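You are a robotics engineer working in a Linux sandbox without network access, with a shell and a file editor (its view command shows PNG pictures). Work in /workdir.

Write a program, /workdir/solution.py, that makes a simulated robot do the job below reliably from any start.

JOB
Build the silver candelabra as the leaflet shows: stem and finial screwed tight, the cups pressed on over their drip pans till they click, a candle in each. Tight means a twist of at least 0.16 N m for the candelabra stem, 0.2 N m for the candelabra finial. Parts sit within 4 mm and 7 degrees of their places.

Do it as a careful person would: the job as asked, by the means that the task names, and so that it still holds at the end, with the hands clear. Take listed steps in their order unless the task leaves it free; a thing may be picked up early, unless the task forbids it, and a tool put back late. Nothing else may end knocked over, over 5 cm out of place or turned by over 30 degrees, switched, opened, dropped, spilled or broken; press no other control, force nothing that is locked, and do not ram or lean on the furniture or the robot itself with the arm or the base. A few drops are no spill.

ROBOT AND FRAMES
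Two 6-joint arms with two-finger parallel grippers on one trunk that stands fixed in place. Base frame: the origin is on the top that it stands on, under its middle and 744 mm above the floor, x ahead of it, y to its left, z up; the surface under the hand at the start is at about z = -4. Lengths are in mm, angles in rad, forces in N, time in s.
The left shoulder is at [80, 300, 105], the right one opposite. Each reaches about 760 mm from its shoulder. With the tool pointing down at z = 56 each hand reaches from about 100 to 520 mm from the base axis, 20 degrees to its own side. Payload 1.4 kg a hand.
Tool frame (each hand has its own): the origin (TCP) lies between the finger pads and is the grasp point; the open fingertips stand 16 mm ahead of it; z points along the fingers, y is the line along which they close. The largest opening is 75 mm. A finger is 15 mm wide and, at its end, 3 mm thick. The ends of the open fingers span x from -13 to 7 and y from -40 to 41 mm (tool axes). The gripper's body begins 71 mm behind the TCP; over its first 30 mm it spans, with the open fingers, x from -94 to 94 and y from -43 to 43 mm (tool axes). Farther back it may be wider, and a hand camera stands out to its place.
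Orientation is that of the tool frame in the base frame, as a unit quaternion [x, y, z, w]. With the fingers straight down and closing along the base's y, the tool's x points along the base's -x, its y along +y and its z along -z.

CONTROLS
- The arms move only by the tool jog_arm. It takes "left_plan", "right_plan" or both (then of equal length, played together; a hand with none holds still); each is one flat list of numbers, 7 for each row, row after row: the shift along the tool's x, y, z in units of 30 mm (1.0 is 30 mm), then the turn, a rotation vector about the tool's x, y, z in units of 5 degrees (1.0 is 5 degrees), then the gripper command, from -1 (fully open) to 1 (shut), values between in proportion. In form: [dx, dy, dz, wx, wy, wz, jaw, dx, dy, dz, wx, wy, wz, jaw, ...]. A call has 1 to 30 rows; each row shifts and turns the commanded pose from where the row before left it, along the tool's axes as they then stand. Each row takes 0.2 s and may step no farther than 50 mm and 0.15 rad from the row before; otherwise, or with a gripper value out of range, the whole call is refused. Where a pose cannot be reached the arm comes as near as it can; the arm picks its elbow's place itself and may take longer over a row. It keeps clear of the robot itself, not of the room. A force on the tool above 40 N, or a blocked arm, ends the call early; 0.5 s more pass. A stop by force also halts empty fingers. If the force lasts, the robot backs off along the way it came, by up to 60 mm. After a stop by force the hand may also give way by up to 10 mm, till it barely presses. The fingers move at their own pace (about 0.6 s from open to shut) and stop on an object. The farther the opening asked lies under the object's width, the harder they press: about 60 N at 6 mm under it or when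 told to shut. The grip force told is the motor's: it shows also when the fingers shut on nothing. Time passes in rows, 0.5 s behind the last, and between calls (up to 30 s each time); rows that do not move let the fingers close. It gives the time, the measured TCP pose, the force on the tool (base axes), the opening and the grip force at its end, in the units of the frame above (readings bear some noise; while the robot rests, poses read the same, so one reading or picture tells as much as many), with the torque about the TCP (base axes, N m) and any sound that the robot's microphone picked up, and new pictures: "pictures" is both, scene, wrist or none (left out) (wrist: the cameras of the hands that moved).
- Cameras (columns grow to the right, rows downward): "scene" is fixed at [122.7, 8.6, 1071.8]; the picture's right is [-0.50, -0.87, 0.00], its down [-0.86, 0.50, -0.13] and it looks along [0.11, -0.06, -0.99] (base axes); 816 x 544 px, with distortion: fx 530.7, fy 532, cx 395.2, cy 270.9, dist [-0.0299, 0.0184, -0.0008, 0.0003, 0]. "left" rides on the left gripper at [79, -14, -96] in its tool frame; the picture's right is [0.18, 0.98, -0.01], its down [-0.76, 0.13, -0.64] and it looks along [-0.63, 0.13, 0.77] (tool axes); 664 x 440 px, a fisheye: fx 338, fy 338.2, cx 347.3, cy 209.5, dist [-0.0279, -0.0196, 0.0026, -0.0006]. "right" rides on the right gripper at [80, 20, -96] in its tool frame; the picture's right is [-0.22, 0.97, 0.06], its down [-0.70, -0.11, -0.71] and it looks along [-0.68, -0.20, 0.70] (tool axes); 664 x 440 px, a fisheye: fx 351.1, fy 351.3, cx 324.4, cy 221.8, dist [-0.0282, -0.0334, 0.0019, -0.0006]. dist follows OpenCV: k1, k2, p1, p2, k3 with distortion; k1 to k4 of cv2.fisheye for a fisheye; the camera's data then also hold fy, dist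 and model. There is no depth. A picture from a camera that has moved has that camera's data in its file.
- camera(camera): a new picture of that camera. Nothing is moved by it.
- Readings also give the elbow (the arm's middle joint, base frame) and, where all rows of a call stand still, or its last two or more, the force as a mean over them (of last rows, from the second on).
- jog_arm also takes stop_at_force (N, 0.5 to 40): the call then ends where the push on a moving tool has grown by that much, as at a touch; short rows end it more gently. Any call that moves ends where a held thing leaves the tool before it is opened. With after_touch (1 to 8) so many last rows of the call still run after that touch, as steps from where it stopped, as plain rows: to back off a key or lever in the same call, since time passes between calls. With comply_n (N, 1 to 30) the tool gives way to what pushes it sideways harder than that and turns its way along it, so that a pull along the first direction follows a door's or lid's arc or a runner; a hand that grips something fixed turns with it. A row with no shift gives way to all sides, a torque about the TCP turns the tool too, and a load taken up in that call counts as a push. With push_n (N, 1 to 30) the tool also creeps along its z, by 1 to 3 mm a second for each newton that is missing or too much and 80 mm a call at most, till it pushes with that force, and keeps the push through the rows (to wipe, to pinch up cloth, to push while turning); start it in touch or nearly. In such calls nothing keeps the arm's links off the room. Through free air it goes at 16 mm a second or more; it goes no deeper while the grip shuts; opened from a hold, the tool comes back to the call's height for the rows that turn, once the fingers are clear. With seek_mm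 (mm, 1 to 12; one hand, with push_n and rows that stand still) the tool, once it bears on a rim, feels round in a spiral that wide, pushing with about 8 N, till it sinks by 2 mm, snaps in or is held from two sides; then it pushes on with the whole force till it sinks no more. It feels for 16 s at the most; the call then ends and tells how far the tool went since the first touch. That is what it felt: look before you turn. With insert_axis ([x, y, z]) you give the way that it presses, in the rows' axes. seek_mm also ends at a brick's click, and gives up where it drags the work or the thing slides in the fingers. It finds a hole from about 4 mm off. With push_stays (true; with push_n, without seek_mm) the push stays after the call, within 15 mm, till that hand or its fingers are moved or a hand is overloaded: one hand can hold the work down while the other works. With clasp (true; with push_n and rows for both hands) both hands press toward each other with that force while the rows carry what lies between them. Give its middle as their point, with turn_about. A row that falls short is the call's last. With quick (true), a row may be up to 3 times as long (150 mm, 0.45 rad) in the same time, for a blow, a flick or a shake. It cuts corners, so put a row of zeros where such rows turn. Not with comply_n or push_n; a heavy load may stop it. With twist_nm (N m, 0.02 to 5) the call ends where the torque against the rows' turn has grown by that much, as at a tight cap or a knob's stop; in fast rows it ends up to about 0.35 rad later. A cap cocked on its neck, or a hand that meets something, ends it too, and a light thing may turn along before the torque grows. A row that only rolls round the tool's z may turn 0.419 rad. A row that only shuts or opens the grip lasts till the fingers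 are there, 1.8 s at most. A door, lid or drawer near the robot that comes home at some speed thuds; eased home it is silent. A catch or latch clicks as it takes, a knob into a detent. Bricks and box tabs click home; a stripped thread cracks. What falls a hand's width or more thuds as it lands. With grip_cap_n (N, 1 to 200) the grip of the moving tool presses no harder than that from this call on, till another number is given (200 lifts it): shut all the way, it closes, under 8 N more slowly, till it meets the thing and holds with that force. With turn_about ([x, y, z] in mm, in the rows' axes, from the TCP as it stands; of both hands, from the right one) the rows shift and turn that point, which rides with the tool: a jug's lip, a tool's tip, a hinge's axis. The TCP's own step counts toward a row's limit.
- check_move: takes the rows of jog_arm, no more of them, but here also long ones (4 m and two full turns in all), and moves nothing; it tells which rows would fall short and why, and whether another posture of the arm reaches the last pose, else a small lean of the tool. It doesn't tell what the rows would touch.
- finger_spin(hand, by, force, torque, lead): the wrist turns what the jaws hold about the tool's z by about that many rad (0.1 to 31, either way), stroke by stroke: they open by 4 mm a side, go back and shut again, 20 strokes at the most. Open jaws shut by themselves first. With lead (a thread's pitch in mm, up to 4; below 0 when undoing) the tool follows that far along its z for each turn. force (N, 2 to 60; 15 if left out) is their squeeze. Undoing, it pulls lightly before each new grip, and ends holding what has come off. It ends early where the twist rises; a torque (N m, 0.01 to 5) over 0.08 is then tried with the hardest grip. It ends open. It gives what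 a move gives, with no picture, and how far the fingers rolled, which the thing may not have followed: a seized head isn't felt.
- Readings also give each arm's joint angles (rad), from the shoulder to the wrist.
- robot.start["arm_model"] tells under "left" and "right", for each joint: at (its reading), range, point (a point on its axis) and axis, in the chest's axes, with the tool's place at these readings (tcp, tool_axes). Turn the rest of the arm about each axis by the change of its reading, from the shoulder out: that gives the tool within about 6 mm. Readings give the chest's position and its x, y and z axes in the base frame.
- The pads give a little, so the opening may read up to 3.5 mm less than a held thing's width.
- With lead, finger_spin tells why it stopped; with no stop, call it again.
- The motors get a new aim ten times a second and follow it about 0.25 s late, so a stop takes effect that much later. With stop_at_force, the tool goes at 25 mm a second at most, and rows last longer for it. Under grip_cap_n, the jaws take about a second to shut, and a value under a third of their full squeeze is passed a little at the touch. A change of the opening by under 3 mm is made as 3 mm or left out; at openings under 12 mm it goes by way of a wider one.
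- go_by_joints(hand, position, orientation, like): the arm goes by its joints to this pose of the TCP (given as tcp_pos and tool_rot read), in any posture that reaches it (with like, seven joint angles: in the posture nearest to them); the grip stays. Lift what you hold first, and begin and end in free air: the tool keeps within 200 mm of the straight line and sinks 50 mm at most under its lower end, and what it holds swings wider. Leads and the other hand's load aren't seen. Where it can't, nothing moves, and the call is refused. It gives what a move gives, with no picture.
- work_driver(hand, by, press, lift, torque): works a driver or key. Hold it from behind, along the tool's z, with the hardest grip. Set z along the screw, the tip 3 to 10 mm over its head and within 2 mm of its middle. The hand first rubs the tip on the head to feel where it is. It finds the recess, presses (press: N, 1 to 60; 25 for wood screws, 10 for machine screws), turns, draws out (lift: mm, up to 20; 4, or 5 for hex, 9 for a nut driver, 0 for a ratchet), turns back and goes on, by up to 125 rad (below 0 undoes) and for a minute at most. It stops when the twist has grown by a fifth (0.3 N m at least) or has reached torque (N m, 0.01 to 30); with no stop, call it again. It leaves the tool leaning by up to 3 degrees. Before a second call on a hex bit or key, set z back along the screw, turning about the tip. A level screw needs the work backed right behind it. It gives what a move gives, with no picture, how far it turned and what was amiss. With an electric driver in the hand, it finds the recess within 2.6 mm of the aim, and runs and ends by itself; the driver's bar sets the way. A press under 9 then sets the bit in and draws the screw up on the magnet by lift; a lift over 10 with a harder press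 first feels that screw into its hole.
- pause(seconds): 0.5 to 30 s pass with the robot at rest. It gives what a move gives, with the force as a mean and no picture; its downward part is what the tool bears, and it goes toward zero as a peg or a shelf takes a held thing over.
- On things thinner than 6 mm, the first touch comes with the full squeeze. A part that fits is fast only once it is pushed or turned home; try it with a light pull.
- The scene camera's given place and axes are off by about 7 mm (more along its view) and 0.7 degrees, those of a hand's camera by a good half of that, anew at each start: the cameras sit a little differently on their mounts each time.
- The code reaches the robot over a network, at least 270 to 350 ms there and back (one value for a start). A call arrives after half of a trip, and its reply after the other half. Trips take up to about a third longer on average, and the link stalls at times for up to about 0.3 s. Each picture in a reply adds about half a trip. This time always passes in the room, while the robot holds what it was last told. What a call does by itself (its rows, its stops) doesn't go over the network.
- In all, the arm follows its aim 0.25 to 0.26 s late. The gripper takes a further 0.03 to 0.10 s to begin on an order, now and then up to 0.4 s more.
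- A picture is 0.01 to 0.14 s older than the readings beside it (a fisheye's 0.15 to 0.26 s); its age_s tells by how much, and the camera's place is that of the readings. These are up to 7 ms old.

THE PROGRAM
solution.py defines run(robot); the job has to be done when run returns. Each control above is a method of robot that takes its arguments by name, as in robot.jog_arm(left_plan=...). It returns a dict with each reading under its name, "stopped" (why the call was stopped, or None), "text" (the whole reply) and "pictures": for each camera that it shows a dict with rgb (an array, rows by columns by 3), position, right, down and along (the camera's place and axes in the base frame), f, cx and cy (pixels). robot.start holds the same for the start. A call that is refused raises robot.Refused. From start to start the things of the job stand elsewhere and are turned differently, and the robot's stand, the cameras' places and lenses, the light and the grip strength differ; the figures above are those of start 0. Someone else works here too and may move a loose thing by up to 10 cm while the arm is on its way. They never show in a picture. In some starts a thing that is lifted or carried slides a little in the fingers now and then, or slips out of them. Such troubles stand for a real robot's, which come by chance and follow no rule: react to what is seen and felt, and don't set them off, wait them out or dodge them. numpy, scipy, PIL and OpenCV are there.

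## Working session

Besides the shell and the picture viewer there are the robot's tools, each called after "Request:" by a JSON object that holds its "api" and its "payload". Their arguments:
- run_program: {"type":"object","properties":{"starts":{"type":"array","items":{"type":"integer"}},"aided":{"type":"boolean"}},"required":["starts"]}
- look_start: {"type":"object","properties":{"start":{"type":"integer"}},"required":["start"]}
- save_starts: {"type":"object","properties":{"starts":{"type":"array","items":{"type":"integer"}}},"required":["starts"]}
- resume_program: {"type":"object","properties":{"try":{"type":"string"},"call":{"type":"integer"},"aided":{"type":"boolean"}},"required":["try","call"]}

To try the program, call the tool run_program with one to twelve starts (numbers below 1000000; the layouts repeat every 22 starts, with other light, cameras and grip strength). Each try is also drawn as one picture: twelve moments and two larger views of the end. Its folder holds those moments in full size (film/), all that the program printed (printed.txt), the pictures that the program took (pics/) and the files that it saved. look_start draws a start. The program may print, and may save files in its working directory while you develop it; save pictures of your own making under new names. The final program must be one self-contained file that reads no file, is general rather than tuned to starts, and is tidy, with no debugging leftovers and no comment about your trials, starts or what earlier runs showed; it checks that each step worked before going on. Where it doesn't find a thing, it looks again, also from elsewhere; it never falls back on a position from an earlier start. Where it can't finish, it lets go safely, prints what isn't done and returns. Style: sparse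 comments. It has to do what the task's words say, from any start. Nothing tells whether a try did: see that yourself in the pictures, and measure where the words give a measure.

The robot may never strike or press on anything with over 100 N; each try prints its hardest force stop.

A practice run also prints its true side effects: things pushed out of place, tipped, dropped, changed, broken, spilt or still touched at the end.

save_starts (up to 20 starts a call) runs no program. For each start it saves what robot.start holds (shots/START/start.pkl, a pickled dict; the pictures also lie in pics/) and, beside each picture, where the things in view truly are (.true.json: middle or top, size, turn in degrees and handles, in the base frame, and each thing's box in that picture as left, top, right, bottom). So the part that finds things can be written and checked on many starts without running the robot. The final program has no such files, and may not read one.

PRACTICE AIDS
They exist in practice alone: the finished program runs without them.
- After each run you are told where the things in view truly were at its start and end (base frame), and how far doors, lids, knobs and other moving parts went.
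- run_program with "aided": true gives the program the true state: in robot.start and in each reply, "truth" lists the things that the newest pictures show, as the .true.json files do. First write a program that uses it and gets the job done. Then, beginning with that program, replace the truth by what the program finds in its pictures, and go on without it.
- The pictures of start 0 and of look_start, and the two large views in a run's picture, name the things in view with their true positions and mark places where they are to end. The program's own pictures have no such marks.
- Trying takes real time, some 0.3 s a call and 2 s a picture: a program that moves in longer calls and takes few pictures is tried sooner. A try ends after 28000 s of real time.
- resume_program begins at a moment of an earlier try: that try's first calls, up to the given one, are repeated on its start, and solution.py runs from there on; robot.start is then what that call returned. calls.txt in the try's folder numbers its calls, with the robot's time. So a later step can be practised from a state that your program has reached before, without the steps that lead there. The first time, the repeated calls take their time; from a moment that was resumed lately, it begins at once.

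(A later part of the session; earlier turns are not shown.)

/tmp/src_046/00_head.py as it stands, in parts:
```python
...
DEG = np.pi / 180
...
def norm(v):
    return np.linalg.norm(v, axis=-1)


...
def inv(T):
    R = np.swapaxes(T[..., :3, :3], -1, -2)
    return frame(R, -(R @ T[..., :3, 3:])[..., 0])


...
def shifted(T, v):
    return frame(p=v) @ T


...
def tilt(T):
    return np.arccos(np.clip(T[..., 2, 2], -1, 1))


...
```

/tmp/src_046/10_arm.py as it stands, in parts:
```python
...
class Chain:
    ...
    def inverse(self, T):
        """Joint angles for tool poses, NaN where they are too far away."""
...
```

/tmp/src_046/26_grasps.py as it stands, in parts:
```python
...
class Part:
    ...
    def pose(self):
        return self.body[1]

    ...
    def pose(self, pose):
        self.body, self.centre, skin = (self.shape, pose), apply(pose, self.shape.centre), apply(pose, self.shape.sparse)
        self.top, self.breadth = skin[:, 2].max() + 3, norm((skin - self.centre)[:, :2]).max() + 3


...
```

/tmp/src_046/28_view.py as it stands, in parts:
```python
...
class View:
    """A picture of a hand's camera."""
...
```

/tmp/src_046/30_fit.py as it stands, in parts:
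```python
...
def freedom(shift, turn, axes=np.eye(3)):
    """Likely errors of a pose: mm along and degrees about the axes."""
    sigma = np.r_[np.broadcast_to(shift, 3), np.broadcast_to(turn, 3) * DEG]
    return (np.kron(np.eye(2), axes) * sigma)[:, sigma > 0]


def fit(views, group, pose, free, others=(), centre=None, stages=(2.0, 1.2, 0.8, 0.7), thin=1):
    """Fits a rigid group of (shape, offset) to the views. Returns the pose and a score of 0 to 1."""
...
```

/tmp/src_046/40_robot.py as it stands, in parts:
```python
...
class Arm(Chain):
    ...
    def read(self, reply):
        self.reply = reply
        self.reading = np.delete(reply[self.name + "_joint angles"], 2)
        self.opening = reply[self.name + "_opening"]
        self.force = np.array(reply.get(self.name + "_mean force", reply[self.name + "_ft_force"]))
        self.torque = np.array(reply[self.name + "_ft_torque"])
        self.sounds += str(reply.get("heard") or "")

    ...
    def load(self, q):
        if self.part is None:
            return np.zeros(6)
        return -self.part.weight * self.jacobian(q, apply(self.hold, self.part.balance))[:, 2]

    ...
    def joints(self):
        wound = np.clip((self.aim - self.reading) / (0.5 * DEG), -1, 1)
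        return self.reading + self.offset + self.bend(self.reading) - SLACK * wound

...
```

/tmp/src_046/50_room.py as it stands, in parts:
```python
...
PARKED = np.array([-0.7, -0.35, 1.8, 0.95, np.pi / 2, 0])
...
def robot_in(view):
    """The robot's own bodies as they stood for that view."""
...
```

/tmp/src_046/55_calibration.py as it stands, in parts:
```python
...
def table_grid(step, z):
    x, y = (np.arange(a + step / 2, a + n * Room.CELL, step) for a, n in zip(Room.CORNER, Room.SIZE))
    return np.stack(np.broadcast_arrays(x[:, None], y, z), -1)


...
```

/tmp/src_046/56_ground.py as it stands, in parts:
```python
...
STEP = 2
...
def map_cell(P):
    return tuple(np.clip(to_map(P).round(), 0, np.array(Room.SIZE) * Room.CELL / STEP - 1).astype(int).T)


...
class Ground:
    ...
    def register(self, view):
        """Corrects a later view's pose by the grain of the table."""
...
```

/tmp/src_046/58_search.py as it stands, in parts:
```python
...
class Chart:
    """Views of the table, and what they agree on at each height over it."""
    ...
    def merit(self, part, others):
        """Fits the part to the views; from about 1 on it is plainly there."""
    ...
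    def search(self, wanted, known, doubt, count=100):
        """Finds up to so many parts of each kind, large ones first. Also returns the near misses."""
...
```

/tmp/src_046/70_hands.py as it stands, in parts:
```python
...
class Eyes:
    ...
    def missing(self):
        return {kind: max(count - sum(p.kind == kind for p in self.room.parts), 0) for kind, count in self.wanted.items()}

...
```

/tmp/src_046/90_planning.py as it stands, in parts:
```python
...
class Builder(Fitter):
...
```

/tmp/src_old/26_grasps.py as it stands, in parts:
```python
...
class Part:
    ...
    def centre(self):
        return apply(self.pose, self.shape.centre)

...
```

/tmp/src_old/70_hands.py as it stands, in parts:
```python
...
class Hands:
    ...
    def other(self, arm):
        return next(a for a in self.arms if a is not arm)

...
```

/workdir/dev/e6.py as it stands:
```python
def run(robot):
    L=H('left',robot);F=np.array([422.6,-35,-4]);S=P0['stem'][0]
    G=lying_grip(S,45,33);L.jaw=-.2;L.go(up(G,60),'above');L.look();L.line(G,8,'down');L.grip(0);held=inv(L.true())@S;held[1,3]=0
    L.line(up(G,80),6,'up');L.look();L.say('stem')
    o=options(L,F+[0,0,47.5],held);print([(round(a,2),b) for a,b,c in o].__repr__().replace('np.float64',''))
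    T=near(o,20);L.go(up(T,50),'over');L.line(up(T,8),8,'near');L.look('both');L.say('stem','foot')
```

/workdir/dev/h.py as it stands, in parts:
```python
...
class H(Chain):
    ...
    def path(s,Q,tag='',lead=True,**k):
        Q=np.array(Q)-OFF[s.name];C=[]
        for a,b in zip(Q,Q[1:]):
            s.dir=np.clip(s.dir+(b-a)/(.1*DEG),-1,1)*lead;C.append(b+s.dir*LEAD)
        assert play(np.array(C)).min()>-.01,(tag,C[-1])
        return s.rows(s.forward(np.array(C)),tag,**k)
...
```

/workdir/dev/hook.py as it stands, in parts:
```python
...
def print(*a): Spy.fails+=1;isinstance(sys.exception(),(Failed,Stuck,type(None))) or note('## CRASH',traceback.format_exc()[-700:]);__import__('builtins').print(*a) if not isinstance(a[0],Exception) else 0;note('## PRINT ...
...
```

View /tmp/m.png

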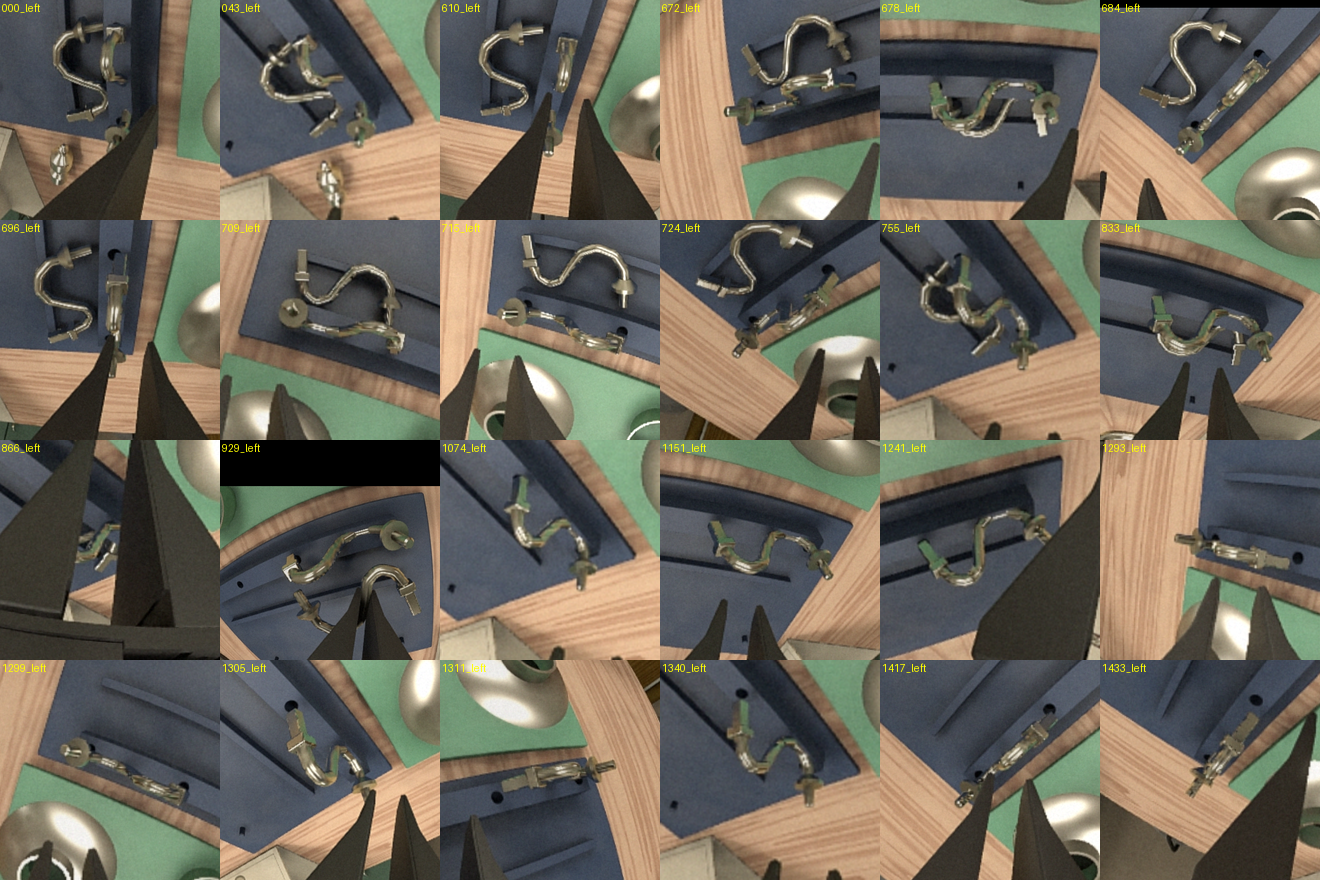

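```bash
cd /workdir; cat src/70_hands.py
```

```text
# ---------------------------------------------------------------- looking round

LOOKOUTS = ((-0.1, 1.75, 1.44, 2.1, -1.88), (0.12, 1.27, 1.35, 1.05, 1.95),
            (-0.3, 1.66, 1.43, 1.44, 0.15), (0.1, 1.35, 1.43, 1.25, -0.7))
SWEEP = {"left": np.linspace(1.2, -0.8, 12), "right": np.linspace(1.2, -1.5, 16)}


class Eyes:
    def __init__(self, robot):
        self.arms = [Arm(name, robot) for name in SIDE]
        self.arms[0].other, self.arms[1].other = self.arms[::-1]
        self.room, self.ground, self.doubt, self.hints = Room(self.arms), None, None, []
        self.wanted = dict(NEEDED)

    def look(self, arm):
        arm.send([], 1, pictures="wrist")
        view = View(arm.reply["pictures"][arm.name])
        view.arm, view.pose = arm, arm.pose() @ arm.mount
        view.joints, view.openings = [arm.joints(), arm.other.joints()], [arm.opening, arm.other.opening]
        view.clutter = robot_in(view)
        return view

    def move(self, arm, q):
        arm.correct(-arm.correction)
        for tried in range(3):
            if not arm.aim_known:
                arm.settle()
            path = []
            try:
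                path = arm.rows_through(self.room.route(arm, q, tried))
                arm.bias *= np.exp(-2 * norm(q - arm.joints()))
                arm.follow(path, rest=0)
                arm.settle()
                return arm.learn(q)
            except Blocked:
                if path:
                    arm.back_out(path)
                if tried == 2:
                    raise

    def reach(self, arm, tool):
        arm.correct(-arm.correction)
        self.move(arm, arm.inverse(tool))

    def park(self, arm):
        arm.next_postures = arm.other.next_postures = []
        if np.abs(arm.joints() - PARKED).max() > 0.1:
            self.move(arm, PARKED)
        if arm.part is None and arm.jaw != 14:
            arm.grip(14, 200)

    def sweep(self):
        views = []
        for arm in self.arms:
            self.park(arm)
        for arm in self.arms:
            for k, turn in enumerate(SWEEP[arm.name]):
                q = np.r_[turn, LOOKOUTS[k % 4]]
                if self.room.clearance(arm, q[None], arm.opening, now=True)[0] > 1.5:
                    with contextlib.suppress(Blocked):
                        self.move(arm, q)
                        views.append(self.look(arm))
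            self.park(arm)
        return views

    def peek(self, point, count=2, near=200, steep=0.9):
        """Views of a point from near by, from above and from different sides."""
        views = []

        def rate(eyes):
            way = unit(eyes - point)
            alike = sum(np.maximum(0.6 - norm(way - unit(v.eye - point)), 0) for v in views)
            blocked = self.room.sight(point, eyes, self.room.parts + self.room.fixtures) < 8
            return norm(eyes - point) / 150 + 4 * np.maximum(np.abs(steep - way[:, 2]) - 0.1, 0) + 4 * alike + 2 * blocked

        for _ in range(count):
            options = []
            for arm in self.arms:
                if norm(point - arm.base) < 950:
                    Q, _, cost = self.room.viewpoints(arm, point, rate, near, near + 260, now=False)
                    options += [(c, arm, q) for c, q in zip(cost[:1], Q)]
            if options:
                _, arm, q = min(options, key=first)
                with contextlib.suppress(Blocked):
                    self.park(arm.other)
                    self.move(arm, q)
                    views.append(self.ground.register(self.look(arm)))
        return views

    def built(self):
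        return [p for p in self.room.parts if p.placed]

    def resting_on(self, host):
        direct = [p for p in self.built() if p.seat and p.seat.host is host]
        return direct + [p for part in direct for p in self.resting_on(part)]

    def missing(self):
        return {kind: max(count - sum(p.kind == kind for p in self.room.parts), 0) for kind, count in self.wanted.items()}

    def explore(self):
        room, views = self.room, self.sweep()
        self.ground = ground = Ground(self.arms, views, calibrate(self.arms, views))
        spots = table_grid(STEP, 0)[..., :2]
        from_arms, from_trays = (np.min([norm(spots - p[:2]) for p in points], 0) for points in (
            [a.base for a in self.arms], [np.array([300, -150]), *(p.centre for p in ground.trays)]))
        self.doubt = np.float32(0.4 * grown(ground.covered([], 190), -10) + 0.3 * footprint(ground.mats, -20) + ~grown(ground.top, 20)
                                + np.maximum(from_arms - 620, 0) / 600 + np.maximum(from_trays - 380, 0) / 400)
        room.fixtures, room.inland, chart = ground.fixtures, STEP * ndimage.distance_transform_edt(ground.top), Chart(ground, views)
        room.parts, unsure = chart.search(NEEDED, room.fixtures, self.doubt)
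        room.set_map(ground.table, ground.heights(room.parts + unsure))
        self.seek(chart, [p.centre for p in unsure if self.missing()[p.kind]], self.doubt, 14)
        room.set_map(ground.table, ground.heights(room.parts))

    def seek(self, chart, hints, doubt, patience):
        """Has a closer look at the likeliest spots till nothing is missing."""
        room, spots = self.room, table_grid(STEP, 0)[..., :2]
        seen, chart.bodies = np.zeros(doubt.shape, bool), [p.body for p in room.parts if p.top > room.table + 60]
        for _ in range(patience):
            if not any(self.missing().values()):
                break
            hints = [h for h in hints if not seen[map_cell(h)] and all(norm(h - p.centre) > 20 for p in room.parts)]
            promise = chart.glints(room.parts + room.fixtures, doubt) + 0.35 * np.exp(-blur(chart.sums[1, ..., 3], 8) / 0.3)
            spot = hints.pop(0)[:2] if hints else spots.reshape(-1, 2)[np.argmax(promise - 2 * seen - (spots[..., 0] < -30))]
            for view in self.peek(np.r_[spot, room.table + 15]):
                chart.add(view)
            away = norm(spots - spot)
            seen |= away < 60
            room.parts += chart.search(self.missing(), room.parts + room.fixtures, np.minimum(doubt, 0.1) + (away > 130), 14)[0]

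    def examine(self, part):
        """Has a closer look at a loose part."""
        chart, part.examined = Chart(self.ground, []), True
        chart.views = self.peek(part.centre, 3)
        if chart.views and chart.merit(part, [p for p in self.room.parts + self.room.fixtures if p is not part]) < 0.88:
            raise Lost(part, part.centre)
        self.room.bed(part)

    def find_again(self, where):
        """Looks for what is missing: round that point, then all over the table."""
        room, chart = self.room, Chart(self.ground, [], [p.body for p in self.room.parts if p.placed])
        for view in self.peek(np.r_[where[:2], room.table + 15], 3, 270):
            chart.add(view)
        doubt = self.doubt + np.maximum(norm(table_grid(STEP, 0)[..., :2] - where[:2]) - 130, 0) / 500
        for patience in (2, 12):
            found, unsure = chart.search(self.missing(), room.parts + room.fixtures, doubt, 40)
            room.parts += found
            hints, self.hints = self.hints + unsure, [p for p in unsure if p.merit > 1.1]
            self.seek(chart, [p.centre for p in hints if self.missing()[p.kind]], doubt, patience)
            if patience == 12 or not any(self.missing().values()):
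                return
            doubt = self.doubt
            for view in self.sweep():
                chart.add(self.ground.register(view))


# ---------------------------------------------------------------- handling parts

SLIPS = np.array([(0, 15, 0), (0, 32, 0), (0, 52, 0), (18, 0, 0), (0, 0, 18), (13, 0, 13), (13, 0, -13)])


class Hands(Eyes):
    pulls = 0

    def neighbours(self, *parts):
        return [p.body for p in self.room.parts + self.room.fixtures if p not in parts and gaps(parts[0], p).min() < 120]

    def finger_room(self, tools, opening):
        finger = FINGER_POINTS + [0, opening / 2, 0]
        points = apply(tools, np.vstack([finger, finger * [1, -1, 1]]))
        return self.room.distance(points, 10, self.room.parts + self.room.fixtures).min(-1)

    def close_in(self, arm, tool, wedging, thin):
        """Puts the open fingers round the part.

        A thin part is safe in them only if they go on till they touch what it lies on.
        When wedging, the lower finger is pressed on the table and the other does the closing."""
        slide, goal = 1.2 * wedge(tool) * wedging, shifted(tool, wedge(tool) * wedging)
        if thin:
            deeper = self.finger_room(goal @ frame(p=np.arange(0, 4, 0.5)[:, None] * UP), arm.jaw) > 0.2
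            goal = goal @ frame(p=(1.5 + 0.5 * np.cumprod(deeper).sum()) * UP)
        start = shifted(goal, 0.4 * norm(slide) * UP - slide)
        near = start @ frame(p=-22 * UP)
        arm.follow(arm.line(near, 8) + arm.line(start, 6, near), rest=1)
        arm.trim(start, 10 * UP, (2, 2, 1.5, 3, 3, 3), 2)
        if norm(slide) > 1:
            touches = self.finger_room(shifted(goal, -3 * UP)[None], arm.jaw)[0] < 0
            arm.follow(arm.towards(straight(start, goal, 4)), np.arange(1, 5) * touches, 16 * UP)

    def take_hold(self, arm, part, grasp):
        grasps, free = GRASPS[part.kind], freedom(3, 2.5)
        if arm.other.part is not part:
            free = freedom([3.5, 3.5, 1.2], [1.5, 1.5, 4])
            self.park(arm.other)
        arm.jaw = opening = min(grasps.opening[grasp[0]] + 8 * (arm.other.part is part), 75)
        self.reach(arm, part.pose @ grasps.poses[grasp] @ BACK)
        view = self.look(arm)
        pose, score = fit([view], *part.body, free, self.neighbours(part))
        if score < 0.8 * PLAIN[part.kind]:
            raise Lost(part, part.centre)
        arm.correct(part.centre - apply(pose, part.shape.centre))
        part.pose = shifted(pose, arm.correction)
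        tool, wedging = part.pose @ grasps.poses[grasp], lies(part.pose) and not grasps.proper[grasp[0]]
        self.close_in(arm, tool, wedging * self.room.grounding(tool[None], grasps.width[0])[0], part.kind == "arm")
        arm.grip(0, grasps.force, rest=3)
        if not 0.85 * grasps.width[grasp[0]] - 2 < arm.opening < grasps.width[grasp[0]] + 5:
            self.let_go(arm, opening)
            raise Lost(part, part.centre)
        arm.part, arm.hold, arm.width = part, inv(arm.pose()) @ part.pose, arm.opening
        arm.hold[1, 3] -= apply(arm.hold, grasps.poses[grasp][:3, 3])[1]

    def pick(self, arm, part, grasp):
        self.take_hold(arm, part, grasp)
        tool, lift = arm.pose(), lift_for(part)
        lifted = shifted(tool, lift * UP)
        arm.follow(arm.line(lifted, 7) + (arm.line(tool @ BACK, 12, lifted) if lift < 20 else []))
        if arm.pose()[2, 3] < lifted[2, 3] - 22:
            self.let_go(arm)
            raise Failed(f"the {part.kind} sticks")
        self.find_hold(arm, [self.look(arm)], 2)

    def meeting(self, arm, goal):
        """The best way to pass the held part to the other hand: its cost, this arm's posture and the other's grasp."""
        room, taker, grasps, count = self.room, arm.other, GRASPS[arm.part.kind], 4000
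        holds = arm.hold @ grasps.poses[grasps.proper]
        cost = goal[grasps.proper, None] + passing_cost(arm, np.eye(4), holds, arm.opening)
        choices = np.unravel_index(np.argsort(cost, None)[:40], cost.shape)
        Q = room.rng.uniform([0.2, 0, 1.9, -0.5, 0.7, -1.85], [1.4, 0, 1.9, 1.2, 2.45, 1.85], (count, 6))
        given = frame(arm.forward(Q)[:, :3, :3], room.rng.uniform([130, -400, 70], [500, 400, 330], (count, 3)))
        given = given[strain(arm.inverse(given @ BACK)) < 2, None]
        taken = given @ holds[choices]
        postures = [np.broadcast_to(a.inverse(tool @ back), (len(given), 40, 6))
                    for back in (np.eye(4), BACK) for a, tool in ((arm, given), (taker, taken))]
        others = [p for p in room.parts if p is not arm.part]
        cost = cost[choices] + sum(map(strain, postures)) + given[..., 2, 3] / 150 + 8 * self.doubt[map_cell(given[:, 0, :3, 3])][:, None]
        cost += crowding(room.distance(given[..., :3, 3], 100, others) / 40) + crowding((lowest(taken, 20) - room.table) / 15)
        best = np.unravel_index(np.argsort(cost, None)[:min(200, (cost < np.inf).sum())], cost.shape)
        if not len(best[0]):
            return np.inf, None, None
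        cost = cost[best] + sum(crowding(room.clearance(a, q[best], arm.opening + 12, others) - 1) for a, q in zip([arm, taker] * 2, postures))
        (mine, radii), (theirs, _) = arm_balls(arm, postures[0][best]), arm_balls(taker, postures[1][best])
        apart = norm(mine[:, :, None] - theirs[:, None]) - radii[:, None] - radii
        cost += crowding(np.minimum(apart, apart.swapaxes(1, 2))[:, :25].min((1, 2)) / 8 - 3)
        k = cost.argmin()
        return cost[k], postures[0][best][k], tuple(c[best[1][k]] for c in choices)

    def hand_over(self, arm, posture, grasp):
        part, taker = arm.part, arm.other
        part.moves += 1
        self.move(arm, posture)
        self.find_hold(arm, [self.look(arm)])
        self.reach(taker, part.pose @ GRASPS[part.kind].poses[grasp] @ BACK)
        self.find_hold(arm, [self.look(taker)], 2.5)
        if passing_cost(arm, np.eye(4), arm.hold @ GRASPS[part.kind].poses[grasp], arm.opening) > 16:
            raise Failed(f"the {part.kind} has slid in the fingers")
        try:
            self.take_hold(taker, part, grasp)
        except Lost:
            raise Failed(f"the other hand misses the {part.kind}") from None
        self.let_go(arm)
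        self.park(arm)
        self.find_hold(taker, [self.look(taker)], 2)

    def rock(self, arm, pose, tip, step, angle, push):
        """Pushes the held part down from that pose by a step, while it circles about its tip."""
        t, point = np.linspace(0, 1, 13 if angle else 5)[1:, None], apply(arm.hold, tip)
        circle = np.c_[np.cos(3 * np.pi * t), np.sin(3 * np.pi * t), 0 * t] * np.minimum(1, 7.5 * t * (1 - t))
        poses = pose @ frame(rotation(circle * angle * DEG), tip - step * t * UP) @ frame(p=-tip)
        arm.follow(arm.towards(poses @ inv(arm.hold), point), np.interp(t[:, 0], [0, 0.5], np.resize(push, 2)), point, 1)

    def hold_down(self, arm, tray, near):
        """Presses the fingertips on the tray close to that point."""
        room, count, tip = self.room, 1500, 16 * UP
        spots = apply(tray.pose, room.rng.uniform([-145, -100, 8], [145, 100, 8], (count, 3)))
        Q = room.rng.uniform([0, 0.2, 1.5, 0.9, 1.1, -1.8], [0, 0.2, 1.5, 2, 2.05, 1.8], (count, 6))
        Q[:, 0] = arm.side * heading(near - arm.base)
        tools = frame(arm.forward(Q)[:, :3, :3], spots + 20 * UP) @ frame(p=-tip)
        Q = arm.inverse(tools)
        cost = norm(spots - near) / 60 + strain(Q) + 8 * (1 + tools[:, 2, 2])
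        best = [k for k in np.argsort(cost)[:400] if cost[k] < 99 and room.clearance(arm, Q[k, None], arm.opening, now=True)[0] > 3]
        if not best:
            raise Blocked("no hand can hold the tray")
        self.move(arm, Q[best[0]])
        path = arm.line(shifted(tools[best[0]], -24 * UP), 4)
        arm.follow(path + path[-1:] * 8, np.r_[np.zeros(len(path)), np.linspace(3, 26, 8)], tip)

    def haul(self, arm, shift):
        """Draws the hand that far, pulling just as hard as it takes."""
        start, way, push, gone = arm.pose(), unit(shift), 3.0, 0.0
        for _ in range(16 + int(norm(shift) / 12)):
            ahead = min(gone + 16, norm(shift))
            arm.follow(arm.line(shifted(start, ahead * way), 5), push, way=way)
            gone = (arm.pose() - start)[:3, 3] @ way
            push = np.clip(push + (ahead - gone) / 10, 0, 20)
            self.report(arm, None, f"haul {gone} {push}")
            if gone > norm(shift) - 6:
                return
        raise Blocked(f"the {arm.part.kind} does not come")

    def rack_catching(self, part):
        """The tray whose rack has the low bend of an upright arm jammed in it."""
        for tray in self.ground.trays if part.kind == "arm" and tilt(part.pose) < 0.8 else ():
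            if tray.shape.distance(apply(inv(tray.pose) @ part.pose, [(54, 0, -8)]))[0] < 1.5:
                return tray

    def pry(self, part, tray):
        """Pulls steadily at a jammed arm while the other hand holds the tray down. Returns the hand that has got it out."""
        grasps, options = GRASPS["arm"], []
        for arm in self.arms:
            cost = hold_costs(self.room, arm, part, part.pose, 70 * UP, DEEP) + 12 * (part.pose @ grasps.poses[DEEP])[..., 2, 2]
            options.append((cost.min(), arm, (DEEP[cost.argmin()], 0)))
        cost, arm, grasp = min(options, key=first)
        self.pulls += 1
        if cost == np.inf or self.pulls > 10:
            raise Stuck("an arm is jammed in its rack")
        self.take_hold(arm, part, grasp)
        helper, start = arm.other, arm.pose()
        arm.next_postures = arm.towards(shifted(start, np.outer([35, 70], UP)))
        try:
            self.hold_down(helper, tray, start[:3, 3])
            arm.follow(arm.towards(straight(start, shifted(start, 16 * UP), 10)), -np.arange(1, 11))
            for _ in range(9):
                if arm.pose()[2, 3] > start[2, 3] + 24:
                    arm.follow(arm.line(shifted(start, 55 * UP), 5))
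                    break
                arm.send([], 120)
                self.report(arm, None, f"haul {arm.pose()[2, 3] - start[2, 3]:.1f}")
        finally:
            if arm.pose()[2, 3] < start[2, 3] + 38:
                arm.follow(arm.line(start, 3))
                self.let_go(arm)
            helper.relax()
            helper.follow(helper.line(shifted(helper.pose(), 30 * UP), 6))
            self.park(helper)
        if arm.part is not None:
            self.find_hold(arm, [self.look(arm)], 2)
            return arm

    def find_hold(self, arm, views, doubt=1.0):
        """Sees how the part sits between the fingers; if it may have slid, tries more widely."""
        part, tool = arm.part, arm.pose()

        def attempt(hold, doubt, handicap):
            free = doubt * freedom([1.2, 0.6, 1.2], np.array([1.2, 2, 1.2]), tool[:3, :3])
            if len(views) > 1:
                free = np.c_[free, np.r_[2.5 * unit(tool[:3, 3] - views[0].eye), 0, 0, 0]]
            pose, score = fit(views, part.shape, tool @ hold, free, [p.body for p in self.built()], apply(inv(hold), 8 * UP))
            return score / (handicap + (norm(difference(tool @ arm.hold, pose)[3:]) / 1.3) ** 2), inv(tool) @ pose

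        score, hold = attempt(arm.hold, min(doubt, 0.7) if part.kind == "pan" else doubt, 1)
        if part.kind == "candle":
            score, hold = max((score, hold), *(attempt(hold @ frame(p=slide * UP), 2, 1.05) for slide in (-24, -16, -8, 9)), key=first)
        turns = SLIPS if part.kind == "arm" else SLIPS[:3]
        for size in (DEG, DEG / 2) if score < 0.32 else ():
            score, hold = max((score, hold), *(attempt(turned(hold, rotation(size * turn), 8 * UP), 3, 1.1)
                                               for turn in [0 * UP, *turns, *-turns]), key=first)
        if score > 0.6 * PLAIN[part.kind]:
            arm.hold = hold
        part.pose = tool @ arm.hold

    def let_go(self, arm, opening=None):
        opening = opening or arm.opening + (10 if arm.opening < 12 else 16)
        arm.part = None
        arm.relax()
        arm.grip(opening)
        arm.follow(arm.line(arm.pose() @ BACK, 9))

    def turn_for(self, arm, pose, lift=30 * UP, extra=lambda tools: 0, roughly=False):
        """Picks, of the part's equal turns, the one in which the arm best brings it to that pose."""
        count = GRASPS[arm.part.kind].poses.shape[1]
        holds = frame(about(2, np.arange(count) * 2 * np.pi / count)) @ inv(arm.hold)
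        cost = hold_costs(self.room, arm, arm.part, pose, lift, holds=holds[None], roughly=roughly)[0] + extra(pose @ holds)
        arm.hold = inv(holds[cost.argmin()])
        return cost.min()

    def put_down(self, arm, pose):
        part, rests = arm.part, resting(arm.part.kind)[0][:, 2, :3]
        topples = (norm(rests - pose[2, :3]) if part.kind == "arm" else abs(np.arccos(rests[:, 2]) - tilt(pose))).min() > 0.4
        part.moves += 1
        self.reach(arm, shifted(pose, 30 * UP) @ inv(arm.hold))
        self.find_hold(arm, [self.look(arm)])
        tool = pose @ inv(arm.hold)
        path = np.array(arm.line(shifted(tool, 7 * UP), 6))
        if norm(difference(arm.pose(), tool)[3:]) > 0.12 and self.room.clearance(arm, path, arm.opening).min() < 0:
            raise Failed(f"the {part.kind} has slid in the fingers")
        arm.follow(path)
        arm.trim(shifted(tool, 7 * UP), tolerance=(6, 6, 3, 2, 2, 2), tries=2)
        path = arm.line(shifted(arm.pose(), (tool[2, 3] - 2 - arm.pose()[2, 3]) * UP), 2.5)
        arm.follow(path, np.linspace(0, 1 + part.weight, len(path)))
        part.pose = shifted(pose, (arm.pose() - tool)[:3, 3] * [1, 1, 0])
        self.let_go(arm)
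        if topples:
            with contextlib.suppress(Blocked):
                arm.follow(arm.line(arm.pose() @ BACK, 9))
        else:
            pose, score = fit([self.look(arm)], *part.body, freedom([5, 5, 1], [2, 2, 8]), self.neighbours(part))
            part.pose = shifted(pose, (self.room.table - apply(pose, part.shape.sparse)[:, 2].min()) * UP)
        if topples or score < PLAIN[part.kind]:
            self.room.parts.remove(part)
            known = len(self.room.parts)
            self.find_again(part.centre)
            for found in self.room.parts[known:]:
                found.moves = part.moves
```

```bash
cd /workdir; cat dev/lib.py; cat src/10_arm.py; sed -n 1,60p src/40_robot.py; ls shots | tr '\n' ' '
```

```text
import sys,pickle,time,glob,os
for f in sorted(glob.glob('/workdir/src/*.py')): exec(compile(open(f).read(),f,'exec'))
np.set_printoptions(precision=2,suppress=True,linewidth=170)
_h=open('/workdir/dev/hook.py').read();exec(_h[_h.index('def overlay'):_h.index('class Spy')])
def paste(rows,out='/tmp/m.png'):
    R=[np.hstack([np.pad(i,((0,max(j.shape[0] for j in r)-i.shape[0]),(0,0),(0,0))) for i in r]) for r in rows if r]
    cv2.imwrite(out,np.vstack([np.pad(i,((0,0),(0,max(j.shape[1] for j in R)-i.shape[1]),(0,0))) for i in R]))
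def sends(run):
    o=[];f=open(sorted(glob.glob(f'/workdir/runs/{run}*/sends.pkl'))[0],'rb')
    while f.peek(1): o.append(pickle.load(f))
    return o
def loadview(path):
    d=pickle.load(open(path,'rb'));p=dict(d['pic']);p['rgb']=cv2.imdecode(p['rgb'],1)[...,::-1];v=View(p);v.d=d
    if d.get('tool') is not None:
        v.pose=d['tool']@d['mount'];v.clutter=hand_bodies(d['tool'],d['opening'])
        if 'q2' in d:
            o=Chain([h for h in SIDE if h!=d['arm']][0]);v.clutter+=hand_bodies(o.forward(d['q2']),d['o2'])+[(Balls(*arm_balls(o,d['q2'])),np.eye(4))]
    return v
def V(run,n): return loadview(glob.glob('/workdir/runs/%03d*/v%04d.pkl'%(run,n))[0])
def survey(s):
    S=pickle.load(open(f'/workdir/shots/{s}/start.pkl','rb'))
    class Rb: start=S
    H=Hands(Rb());Vs=[];T={}
    for f in sorted(glob.glob(f'/workdir/runs/02[34]_start{s}/v*.pkl')):
        v=loadview(f);v.arm=[a for a in H.arms if a.name==v.d['arm']][0];v.joints=[v.d['q'],v.d['q2']];v.openings=[v.d['opening'],v.d['o2']];Vs.append(v)
        v.clutter=robot_in(v)
        for t in v.d['truth']: T[(t['name'],tuple(np.round(np.array(t['centre'])/1)))]=t
    return H,Vs,list(T.values())
def calibrated(s):
    H,Vs,T=survey(s);z,P,A=pickle.load(open(f'/workdir/dev/cal/{s}.pkl','rb'));H.room.table=z
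    for v,p in zip(Vs,P): v.pose=p
    for a,d in zip(H.arms,A): a.offset,a.flex,a.mount,a.root=d
    for v in Vs: v.joints=[v.joints[0]+v.arm.offset,v.joints[1]+v.arm.other.offset];v.clutter=robot_in(v)
    return H,Vs,T
NAME={'foot':'candelabra foot','stem':'candelabra stem','hub':'candelabra hub','finial':'candelabra finial','arm':'candelabra arm','pan':'drip pan','cup':'candle cup','candle':'red candle'}
DEBUG=[]
exec(_h[_h.index('def restore'):_h.index('_send=Arm.send')])
def CP(run,start,n): return restore(None,glob.glob('/workdir/runs/%03d_start%d*/s%04d.pkl'%(run,start,n))[0])


# ---------------------------------------------------------------- kinematics

LOW = np.array([-2.583, -1.536, 0.035, -1.536, 0.035, -2.059])
HIGH = np.array([3.019, 2.059, 3.054, 1.536, 3.107, 2.059])
FLIP = np.diag([-1.0, 1.0, -1.0])
TCP = np.array([44.0, 0.0, 166.3])


class Chain:
    def __init__(self, name):
        self.name, self.side = name, SIDE[name]
        self.base, self.root = np.array([60, -300 * self.side, 105]), np.eye(4)

    def links(self, q):
        """Frames of the upper arm, forearm, wrist and tool."""
        q, s, quarter = np.moveaxis(q, -1, 0), self.side, np.pi / 2
        upper = self.root @ frame(about(2, s * q[0]), self.base) @ frame(about(1, q[1]), (20, 0, 0))
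        fore = upper @ frame(about(1, q[2] - quarter), (0, 0, 264))
        wrist = fore @ frame(about(1, q[3] - quarter), (245, 0, 60))
        R = about(0, s * (quarter - q[4])) @ about(2, -s * q[5]) @ FLIP
        return upper, fore, wrist, wrist @ frame(R, R @ TCP - 74 * UP)

    def forward(self, q):
        return self.links(q)[-1]

    def inverse(self, T):
        """Joint angles for tool poses, NaN where they are too far away."""
        T = inv(self.root) @ T
        R = T[..., :3, :3]
        wrist = T[..., :3, 3] - R @ TCP - self.base
        turn = heading(wrist)
        M = about(2, -turn) @ R @ FLIP
        pitch = np.arctan2(M[..., 0, 2], M[..., 2, 2])
        r, z = norm(wrist[..., :2]) - 20 + 74 * np.sin(pitch), wrist[..., 2] + 74 * np.cos(pitch)
        a, b = 264, np.hypot(245, 60)
        cos = (r * r + z * z - a * a - b * b) / (2 * a * b)
        bend = np.arccos(np.where(np.abs(cos) <= 1, cos, np.nan))
        shoulder = np.arctan2(r, z) - np.arctan2(b * np.sin(bend), a + b * cos)
        elbow = bend - np.arctan2(245, 60)
        return np.stack([self.side * turn, shoulder, elbow + np.pi / 2, pitch - shoulder - elbow + np.pi / 2,
                         np.pi / 2 + self.side * np.arcsin(np.clip(M[..., 1, 2], -1, 1)),
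                         -self.side * np.arctan2(M[..., 1, 0], M[..., 1, 1])], -1)

    def jacobian(self, q, point=(0, 0, 0)):
        """Shift of a point of the tool, and the tool's turn, for each joint."""
        T, moved = self.forward(q), self.forward(q + 1e-5 * np.eye(6))
        return np.c_[apply(moved, point) - apply(T, point), rotvec(moved[:, :3, :3] @ T[:3, :3].T)] / 1e-5


def play(q):
    """How far the joints are from their limits."""
    return np.nan_to_num(np.minimum(q - LOW, HIGH - q).min(-1), nan=-1)


def outreach(q):
    """How far the wrist is ahead of the first joint's axis."""
    fore = q[..., 1] + q[..., 2]
    return 20 + 264 * np.sin(q[..., 1]) + 245 * np.sin(fore) - 60 * np.cos(fore) + 74 * np.sin(fore + q[..., 3])


def difference(a, b, point=(0, 0, 0)):
    """The shift of a point and the turn that lead from pose a to pose b."""
    return np.r_[apply(b, point) - apply(a, point), rotvec(b[:3, :3] @ a[:3, :3].T)]


def straight(a, b, steps):
    """Poses from a to b, without a."""
    t = np.linspace(0, 1, steps + 1)[1:, None]
    return frame(rotation(t * rotvec(b[:3, :3] @ a[:3, :3].T)) @ a[:3, :3], a[:3, 3] + t * (b - a)[:3, 3])


# ---------------------------------------------------------------- moving a soft arm

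STIFFNESS = np.array([80, 80, 80, 10, 10, 10]) * 1000.0
FRICTION = np.array([0.33, 1.0, 0.9, 0.75, 0.7, 0.55]) * DEG
SLACK = np.array([0.16, 0.05, 0.05, 0.09, 0.15, 0.23]) * DEG
FLEX = np.array([0, 0.06, 0, 0.5, 0.3, 0]) * DEG / 1000
SCATTER = np.array([0.08, 0.25, 0.25, 0.2, 0.2, 0.15]) * DEG
SUBSETS = np.array(list(itertools.product((0, 1), repeat=6)))
HAND_WEIGHT, HAND_CENTRE = 10.8, (-31, 0, -112)


class Arm(Chain):
    """Paths are given in true joint angles; the aim is set ahead of them by friction and load."""

    def __init__(self, name, robot):
        super().__init__(name)
        self.robot, self.other, self.cast = robot, None, np.zeros(3, np.float32)
        self.part, self.hold, self.width, self.next_postures, self.sounds = None, None, 0.0, [], ""
        self.read(robot.start)
        self.aim, self.drive, self.bias, self.aim_known = self.reading.copy(), np.zeros(6), np.zeros((2, 6)), True
        self.offset, self.flex, self.jaw, self.grip_cap = np.zeros(6), FLEX, 75.0, 200
        self.correction = np.zeros(3)
        self.mount = inv(self.forward(self.reading)) @ View(robot.start["pictures"][name]).pose

    def read(self, reply):
        self.reply = reply
        self.reading = np.delete(reply[self.name + "_joint angles"], 2)
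        self.opening = reply[self.name + "_opening"]
        self.force = np.array(reply.get(self.name + "_mean force", reply[self.name + "_ft_force"]))
        self.torque = np.array(reply[self.name + "_ft_torque"])
        self.sounds += str(reply.get("heard") or "")

    def correct(self, error):
        """Takes the hand to be that much off where the joints put it, while it stays about here."""
        self.root, self.correction = shifted(self.root, error), self.correction + error

    def check_hold(self):
        if self.part is not None and self.opening < max(0.4 * self.width, self.width - 17):
            part, self.part = self.part, None
            raise Lost(part, self.pose()[:3, 3])

    def load(self, q):
        if self.part is None:
            return np.zeros(6)
        return -self.part.weight * self.jacobian(q, apply(self.hold, self.part.balance))[:, 2]

    def bend(self, q):
        return self.flex * (self.load(q) - HAND_WEIGHT * self.jacobian(q, HAND_CENTRE)[:, 2])

    def joints(self):
        wound = np.clip((self.aim - self.reading) / (0.5 * DEG), -1, 1)
        return self.reading + self.offset + self.bend(self.reading) - SLACK * wound

    def pose(self):
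        return self.forward(self.joints())

    def aim_for(self, q, drive, force=(0, 0, 0), point=(0, 0, 0)):
        lead = self.jacobian(q, point)[:, :3] @ force * (1 / STIFFNESS + FLEX) - self.load(q) / STIFFNESS
0 1 10 11 12 13 14 15 16 17 18 19 2 20 21 22 23 3 4 5 6 7 8 9 
```

Request:
{"api": "save_starts", "payload": {"starts": [279]}}

```text
shots/279: start.pkl, pics/000_scene.true.json, pics/000_right.true.json, pics/000_left.true.json
```

```bash
cd /workdir; export OMP_NUM_THREADS=1; cat > dev/replay.py <<'E'
# rebuilds views of a final-style run from its pics
exec(open('/workdir/dev/lib.py').read())
import json
from PIL import Image
class Replay:
    def __init__(s,run,start):
        S=pickle.load(open(f'/workdir/shots/{start}/start.pkl','rb'))
        class Rb: start=S
        s.B=Builder(Rb());s.dir='/workdir/runs/%03d_start%d/pics/'%(run,start)
        s.files={int(os.path.basename(f).split('_')[0]):f for f in glob.glob(s.dir+'*.json')};del s.files[0]
    def view(s,n):
        f=s.files[n];d=json.load(open(f));d['rgb']=np.array(Image.open(f[:-5]+'.png').convert('RGB'));v=View(d)
        arm=[a for a in s.B.arms if a.name in f.split('/')[-1]][0]
        if not hasattr(arm,'mount0'): arm.mount0=arm.mount.copy()
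        arm.reading=Chain(arm.name).inverse(v.pose@inv(arm.mount0));arm.aim=arm.reading.copy()
        arm.other.reading=PARKED.copy();arm.other.aim=PARKED.copy();arm.opening=arm.other.opening=14
        v.arm,v.pose=arm,arm.pose()@arm.mount;v.joints,v.openings=[arm.joints(),arm.other.joints()],[14,14];v.clutter=robot_in(v);v.n=n
        return v
    def explore(s,count):
        vs=[s.view(n) for n in sorted(s.files)[:count]]
        s.B.sweep=lambda:vs;s.B.seek=lambda *a:None;s.B.explore();del s.B.sweep,s.B.seek
        return vs
E
cat > /tmp/r279.py <<'E'
exec(open('/workdir/dev/replay.py').read())
R=Replay(46,279);print(sorted(R.files)[:40])
t=time.time();R.explore(28);B=R.B;print(time.time()-t,B.room.table,B.missing())
for p in B.room.parts: print(p.kind,p.centre,round(p.merit,2),round(tilt(p.pose)/DEG))
for a in B.arms: a.robot=None
pickle.dump(R,open('/tmp/R279.pkl','wb'))
E
python3 /tmp/r279.py
```

```text
[13, 18, 22, 26, 30, 35, 39, 43, 47, 52, 56, 60, 67, 72, 76, 79, 83, 88, 92, 95, 99, 104, 108, 111, 115, 120, 123, 127, 133, 137, 141, 147, 151, 157, 164, 165, 172, 179, 182, 189]
47.01102018356323 -5.192095914608518 {'foot': 0, 'candle': 0, 'pan': 0, 'hub': 0, 'stem': 0, 'arm': 0, 'finial': 0, 'cup': 0}
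foot [ 374.17 -193.52   18.09] 2.09 0
candle [ 426.71 -517.42   52.23] 1.7 1
candle [ 346.08 -521.98   52.65] 1.63 0
candle [ 266.26 -526.47   52.96] 1.61 0
candle [ 501.53 -485.02   51.35] 1.5 0
pan [ 257.74 -376.88   13.58] 1.58 6
pan [ 498.68 -359.99   12.84] 1.57 1
pan [ 337.36 -370.53   15.48] 1.46 3
pan [ 417.37 -365.73   15.34] 1.46 3
hub [409.58 -35.64   9.19] 2.1 8
stem [95.51 88.85  8.28] 1.71 93
arm [447.44 165.09  14.18] 1.92 104
arm [242.11 158.85  14.7 ] 1.91 109
arm [442.89 205.75  35.4 ] 1.85 3
arm [219.91  19.61  10.74] 1.63 74
finial [569.05 118.08   6.71] 1.36 84
cup [ 164.26 -510.33    8.88] 1.78 76
cup [ 379.71 -578.46    7.93] 1.55 76
cup [ 391.84 -460.     16.08] 1.49 78
cup [ 595.12 -444.67    8.19] 1.48 78Traceback (most recent call last):
  File "/tmp/r279.py", line 6, in <module>
    pickle.dump(R,open('/tmp/R279.pkl','wb'))
    ~~~~~~~~~~~^^^^^^^^^^^^^^^^^^^^^^^^^^^^^^
AttributeError: Can't get local object 'lathe.<locals>.<lambda>'
```

```bash
cd /workdir; export OMP_NUM_THREADS=1; grep -n "def restore" -B22 -A16 dev/hook.py
```

```text
52-def _looked(v,self,arm):
53-    v.n=Spy.n
54-    pickle.dump(dict(pic=dict(arm.reply['pictures'][arm.name],rgb=cv2.imencode('.png',v.rgb[...,::-1])[1]),tool=arm.pose(),mount=arm.mount,opening=arm.opening,hold=arm.hold,held=arm.part and arm.part.kind,arm=arm.name,q=arm.joints(),offset=arm.offset,q2=arm.other.joints(),o2=arm.other.opening,truth=Spy.truth,parts=[(p.kind,p.pose,p.placed) for p in self.room.parts]),open('v%04d.pkl'%Spy.n,'wb'))
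55-wrapm(Eyes,'look',after=_looked)
56-_fh=Hands.find_hold
57-def find_hold(s,arm,views,*a):
58-    h=arm.hold;_fh(s,arm,views,*a);p=arm.part;o=[b.body for b in s.built()];d=difference(h,arm.hold,apply(inv(h),8*UP))
59-    note('   hold',''.join(v.arm.name[0] for v in views),p.kind,'%.2f'%evidence(views,*p.body,o),d[:3],d[3:]/DEG)
60-    for v in views: cv2.imwrite('f%04d_hold_%s.jpg'%(v.n,p.kind),overlay(v,[p.body],others=o))
61-Hands.find_hold=find_hold
62-def save(B,pending=None):
63-    class P(pickle.Pickler):
64-        def persistent_id(s,o):
65-            if isinstance(o,Spy): return 'robot',
66-            if isinstance(o,type) and globals().get(o.__name__) is o: return 'class',o.__name__
67-            if isinstance(o,Shape): return next((('shape',n) for n in SHAPES if SHAPES[n] is o),('mat',(o.box[1]-2).tolist()))
68-            if isinstance(o,dict) and 'pictures' in o: return 'reply',{k:v for k,v in o.items() if k!='pictures'}
69-            if isinstance(o,np.ndarray) and o.nbytes>2e5:
70-                n='a%08x.npz'%zlib.crc32(o.tobytes())
71-                if not os.path.exists(n): np.savez_compressed(n,o)
72-                return 'array',n
73-    P(open('s%04d.pkl'%Spy.n,'wb')).dump((B,pending))
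74:def restore(robot,path):
75-    class U(pickle.Unpickler):
76-        def persistent_load(s,p):
77-            k=p[0]
78-            return robot if k=='robot' else globals()[p[1]] if k=='class' else SHAPES[p[1]] if k=='shape' else p[1] if k=='reply' else np.load(os.path.dirname(path)+'/'+p[1])['arr_0'] if k=='array' else Shape(slab(2*p[1][0],-p[1][1],p[1][1],0,6))
79-    B,pending=U(open(path,'rb')).load();B.grudges={k:np.zeros((2,len(g.cost))) for k,g in GRASPS.items()}
80-    return B,pending
81-_send=Arm.send
82-def send(self,aims,rest=2,**o):
83-    try: _send(self,aims,rest,**o)
84-    finally:
85-        with open('sends.pkl','ab') as f: pickle.dump(dict(n=Spy.n,t=Spy.now,h=self.name,aim=self.aim,read=self.reading,q=self.joints(),F=self.force,M=self.torque,o=self.opening,jaw=self.jaw,g=self.reply[self.name+'_grasp_force'],rows=len(aims),rest=rest,held=self.part and self.part.kind,by=sys._getframe(2).f_code.co_name),f)
86-Arm.send=send
87-_settle=Arm.settle
88-def settle(self):
89-    a=self.reading;_settle(self);d=(self.reading-a)/DEG
90-    if np.abs(d).max()>2.5: note('settle moved',d,'lag',(self.aim-self.reading)/DEG)
```

```bash
cd /workdir; export OMP_NUM_THREADS=1; cat > /tmp/r279.py <<'E'
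exec(open('/workdir/dev/replay.py').read())
R=Replay(46,279)
R.explore(28);B=R.B
arm=[p for p in B.room.parts if p.kind=='arm' and tilt(p.pose)<0.3][0]
print([n for n in sorted(R.files) if 600<n<730 or 1235<n<1315])
for ns in ([610],[669,672,675],[678,681,684],[696],[706,709,712],[715,718],[1293,1296,1299],[1302,1305],[1308,1311],[1414,1417],[1430,1433],[1699,1702,1705]):
    vs=[B.ground.register(R.view(n)) for n in ns]
    ch=Chart(B.ground,vs);o=[]
    for dz in (0,11):
        p=Part('arm',shifted(arm.pose,np.array([2,4,11])*dz/11));m=ch.merit(p,B.room.fixtures)
        sc=fit(vs,*p.body,freedom(1,1),[f.body for f in B.room.fixtures])[1]
        o.append(f'm{m:.2f} sc{sc:.2f} {p.centre.round()} t{tilt(p.pose)/DEG:.0f}')
    away=norm(table_grid(STEP,0)[...,:2]-arm.centre[:2])
    f,u=ch.search({'arm':2},B.room.fixtures,np.float32(away>130),14)
    print(ns,o,[(p.centre.round(),round(p.merit,2),round(tilt(p.pose)/DEG)) for p in f+u])
print(B.doubt[map_cell(arm.centre)])
E
python3 /tmp/r279.py | sed 's/np.float64//g; s/array//g'
```

```text
[604, 605, 610, 669, 672, 675, 678, 681, 684, 690, 696, 706, 709, 712, 715, 718, 721, 724, 1238, 1241, 1245, 1278, 1285, 1290, 1293, 1296, 1299, 1302, 1305, 1308, 1311]
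[610] ['m0.95 sc0.34 [440. 205.  41.] t9', 'm0.56 sc0.20 [438. 209.  48.] t4'] [(([440., 168.,  22.]), np.float32(1.09), 106)]
[669, 672, 675] ['m1.26 sc0.25 [446. 207.  42.] t21', 'm1.08 sc0.15 [441. 208.  50.] t11'] [(([445., 166.,  13.]), np.float32(1.66), 106)]
[678, 681, 684] ['m0.84 sc0.13 [442. 202.  41.] t11', 'm1.08 sc0.16 [445. 212.  46.] t18'] [(([445., 167.,  17.]), np.float32(1.48), 98), (([460., 179.,  22.]), (0.85), 5)]
[696] ['m0.55 sc0.21 [442. 206.  36.] t7', 'm0.23 sc0.18 [443. 217.  48.] t3'] [(([445., 166.,  14.]), np.float32(1.2), 105)]
[706, 709, 712] ['m1.57 sc0.27 [445. 205.  42.] t21', 'm1.54 sc0.27 [445. 205.  42.] t21'] [(([445., 166.,  13.]), np.float32(1.7), 107), (([448., 207.,  30.]), (1.06), 5)]
[715, 718] ['m0.96 sc0.17 [446. 207.  36.] t13', 'm1.01 sc0.16 [445. 207.  49.] t15'] [(([446., 166.,  13.]), np.float32(1.39), 104), (([448., 207.,  36.]), np.float32(0.92), 13)]
[1293, 1296, 1299] ['m0.72 sc0.17 [447. 205.  37.] t18', 'm1.08 sc0.15 [446. 210.  43.] t12'] [(([448., 210.,  31.]), (0.89), 4), (([345., 215.,  22.]), (0.86), 165), (([439., 210.,  37.]), (0.77), 10), (([451., 214.,  30.]), (0.72), 15)]
[1302, 1305] ['m0.87 sc0.17 [444. 212.  36.] t11', 'm0.92 sc0.15 [446. 211.  45.] t7'] [(([444., 212.,  38.]), (0.85), 9), (([445., 212.,  42.]), (0.82), 2), (([435., 211.,  36.]), (0.8), 178)]
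[1308, 1311] ['m0.60 sc0.15 [445. 206.  33.] t3', 'm0.58 sc0.13 [439. 212.  46.] t5'] [(([448., 211.,  32.]), (0.77), 8)]
[1414, 1417] ['m0.09 sc0.09 [441. 207.  36.] t9', 'm0.65 sc0.15 [441. 213.  47.] t8'] [(([427., 217.,  39.]), (0.71), 166)]
[1430, 1433] ['m0.83 sc0.17 [447. 205.  35.] t10', 'm0.60 sc0.12 [443. 212.  45.] t0'] []
[1699, 1702, 1705] ['m0.56 sc0.10 [447. 205.  36.] t7', 'm1.00 sc0.14 [445. 209.  44.] t17'] []
0.0
```

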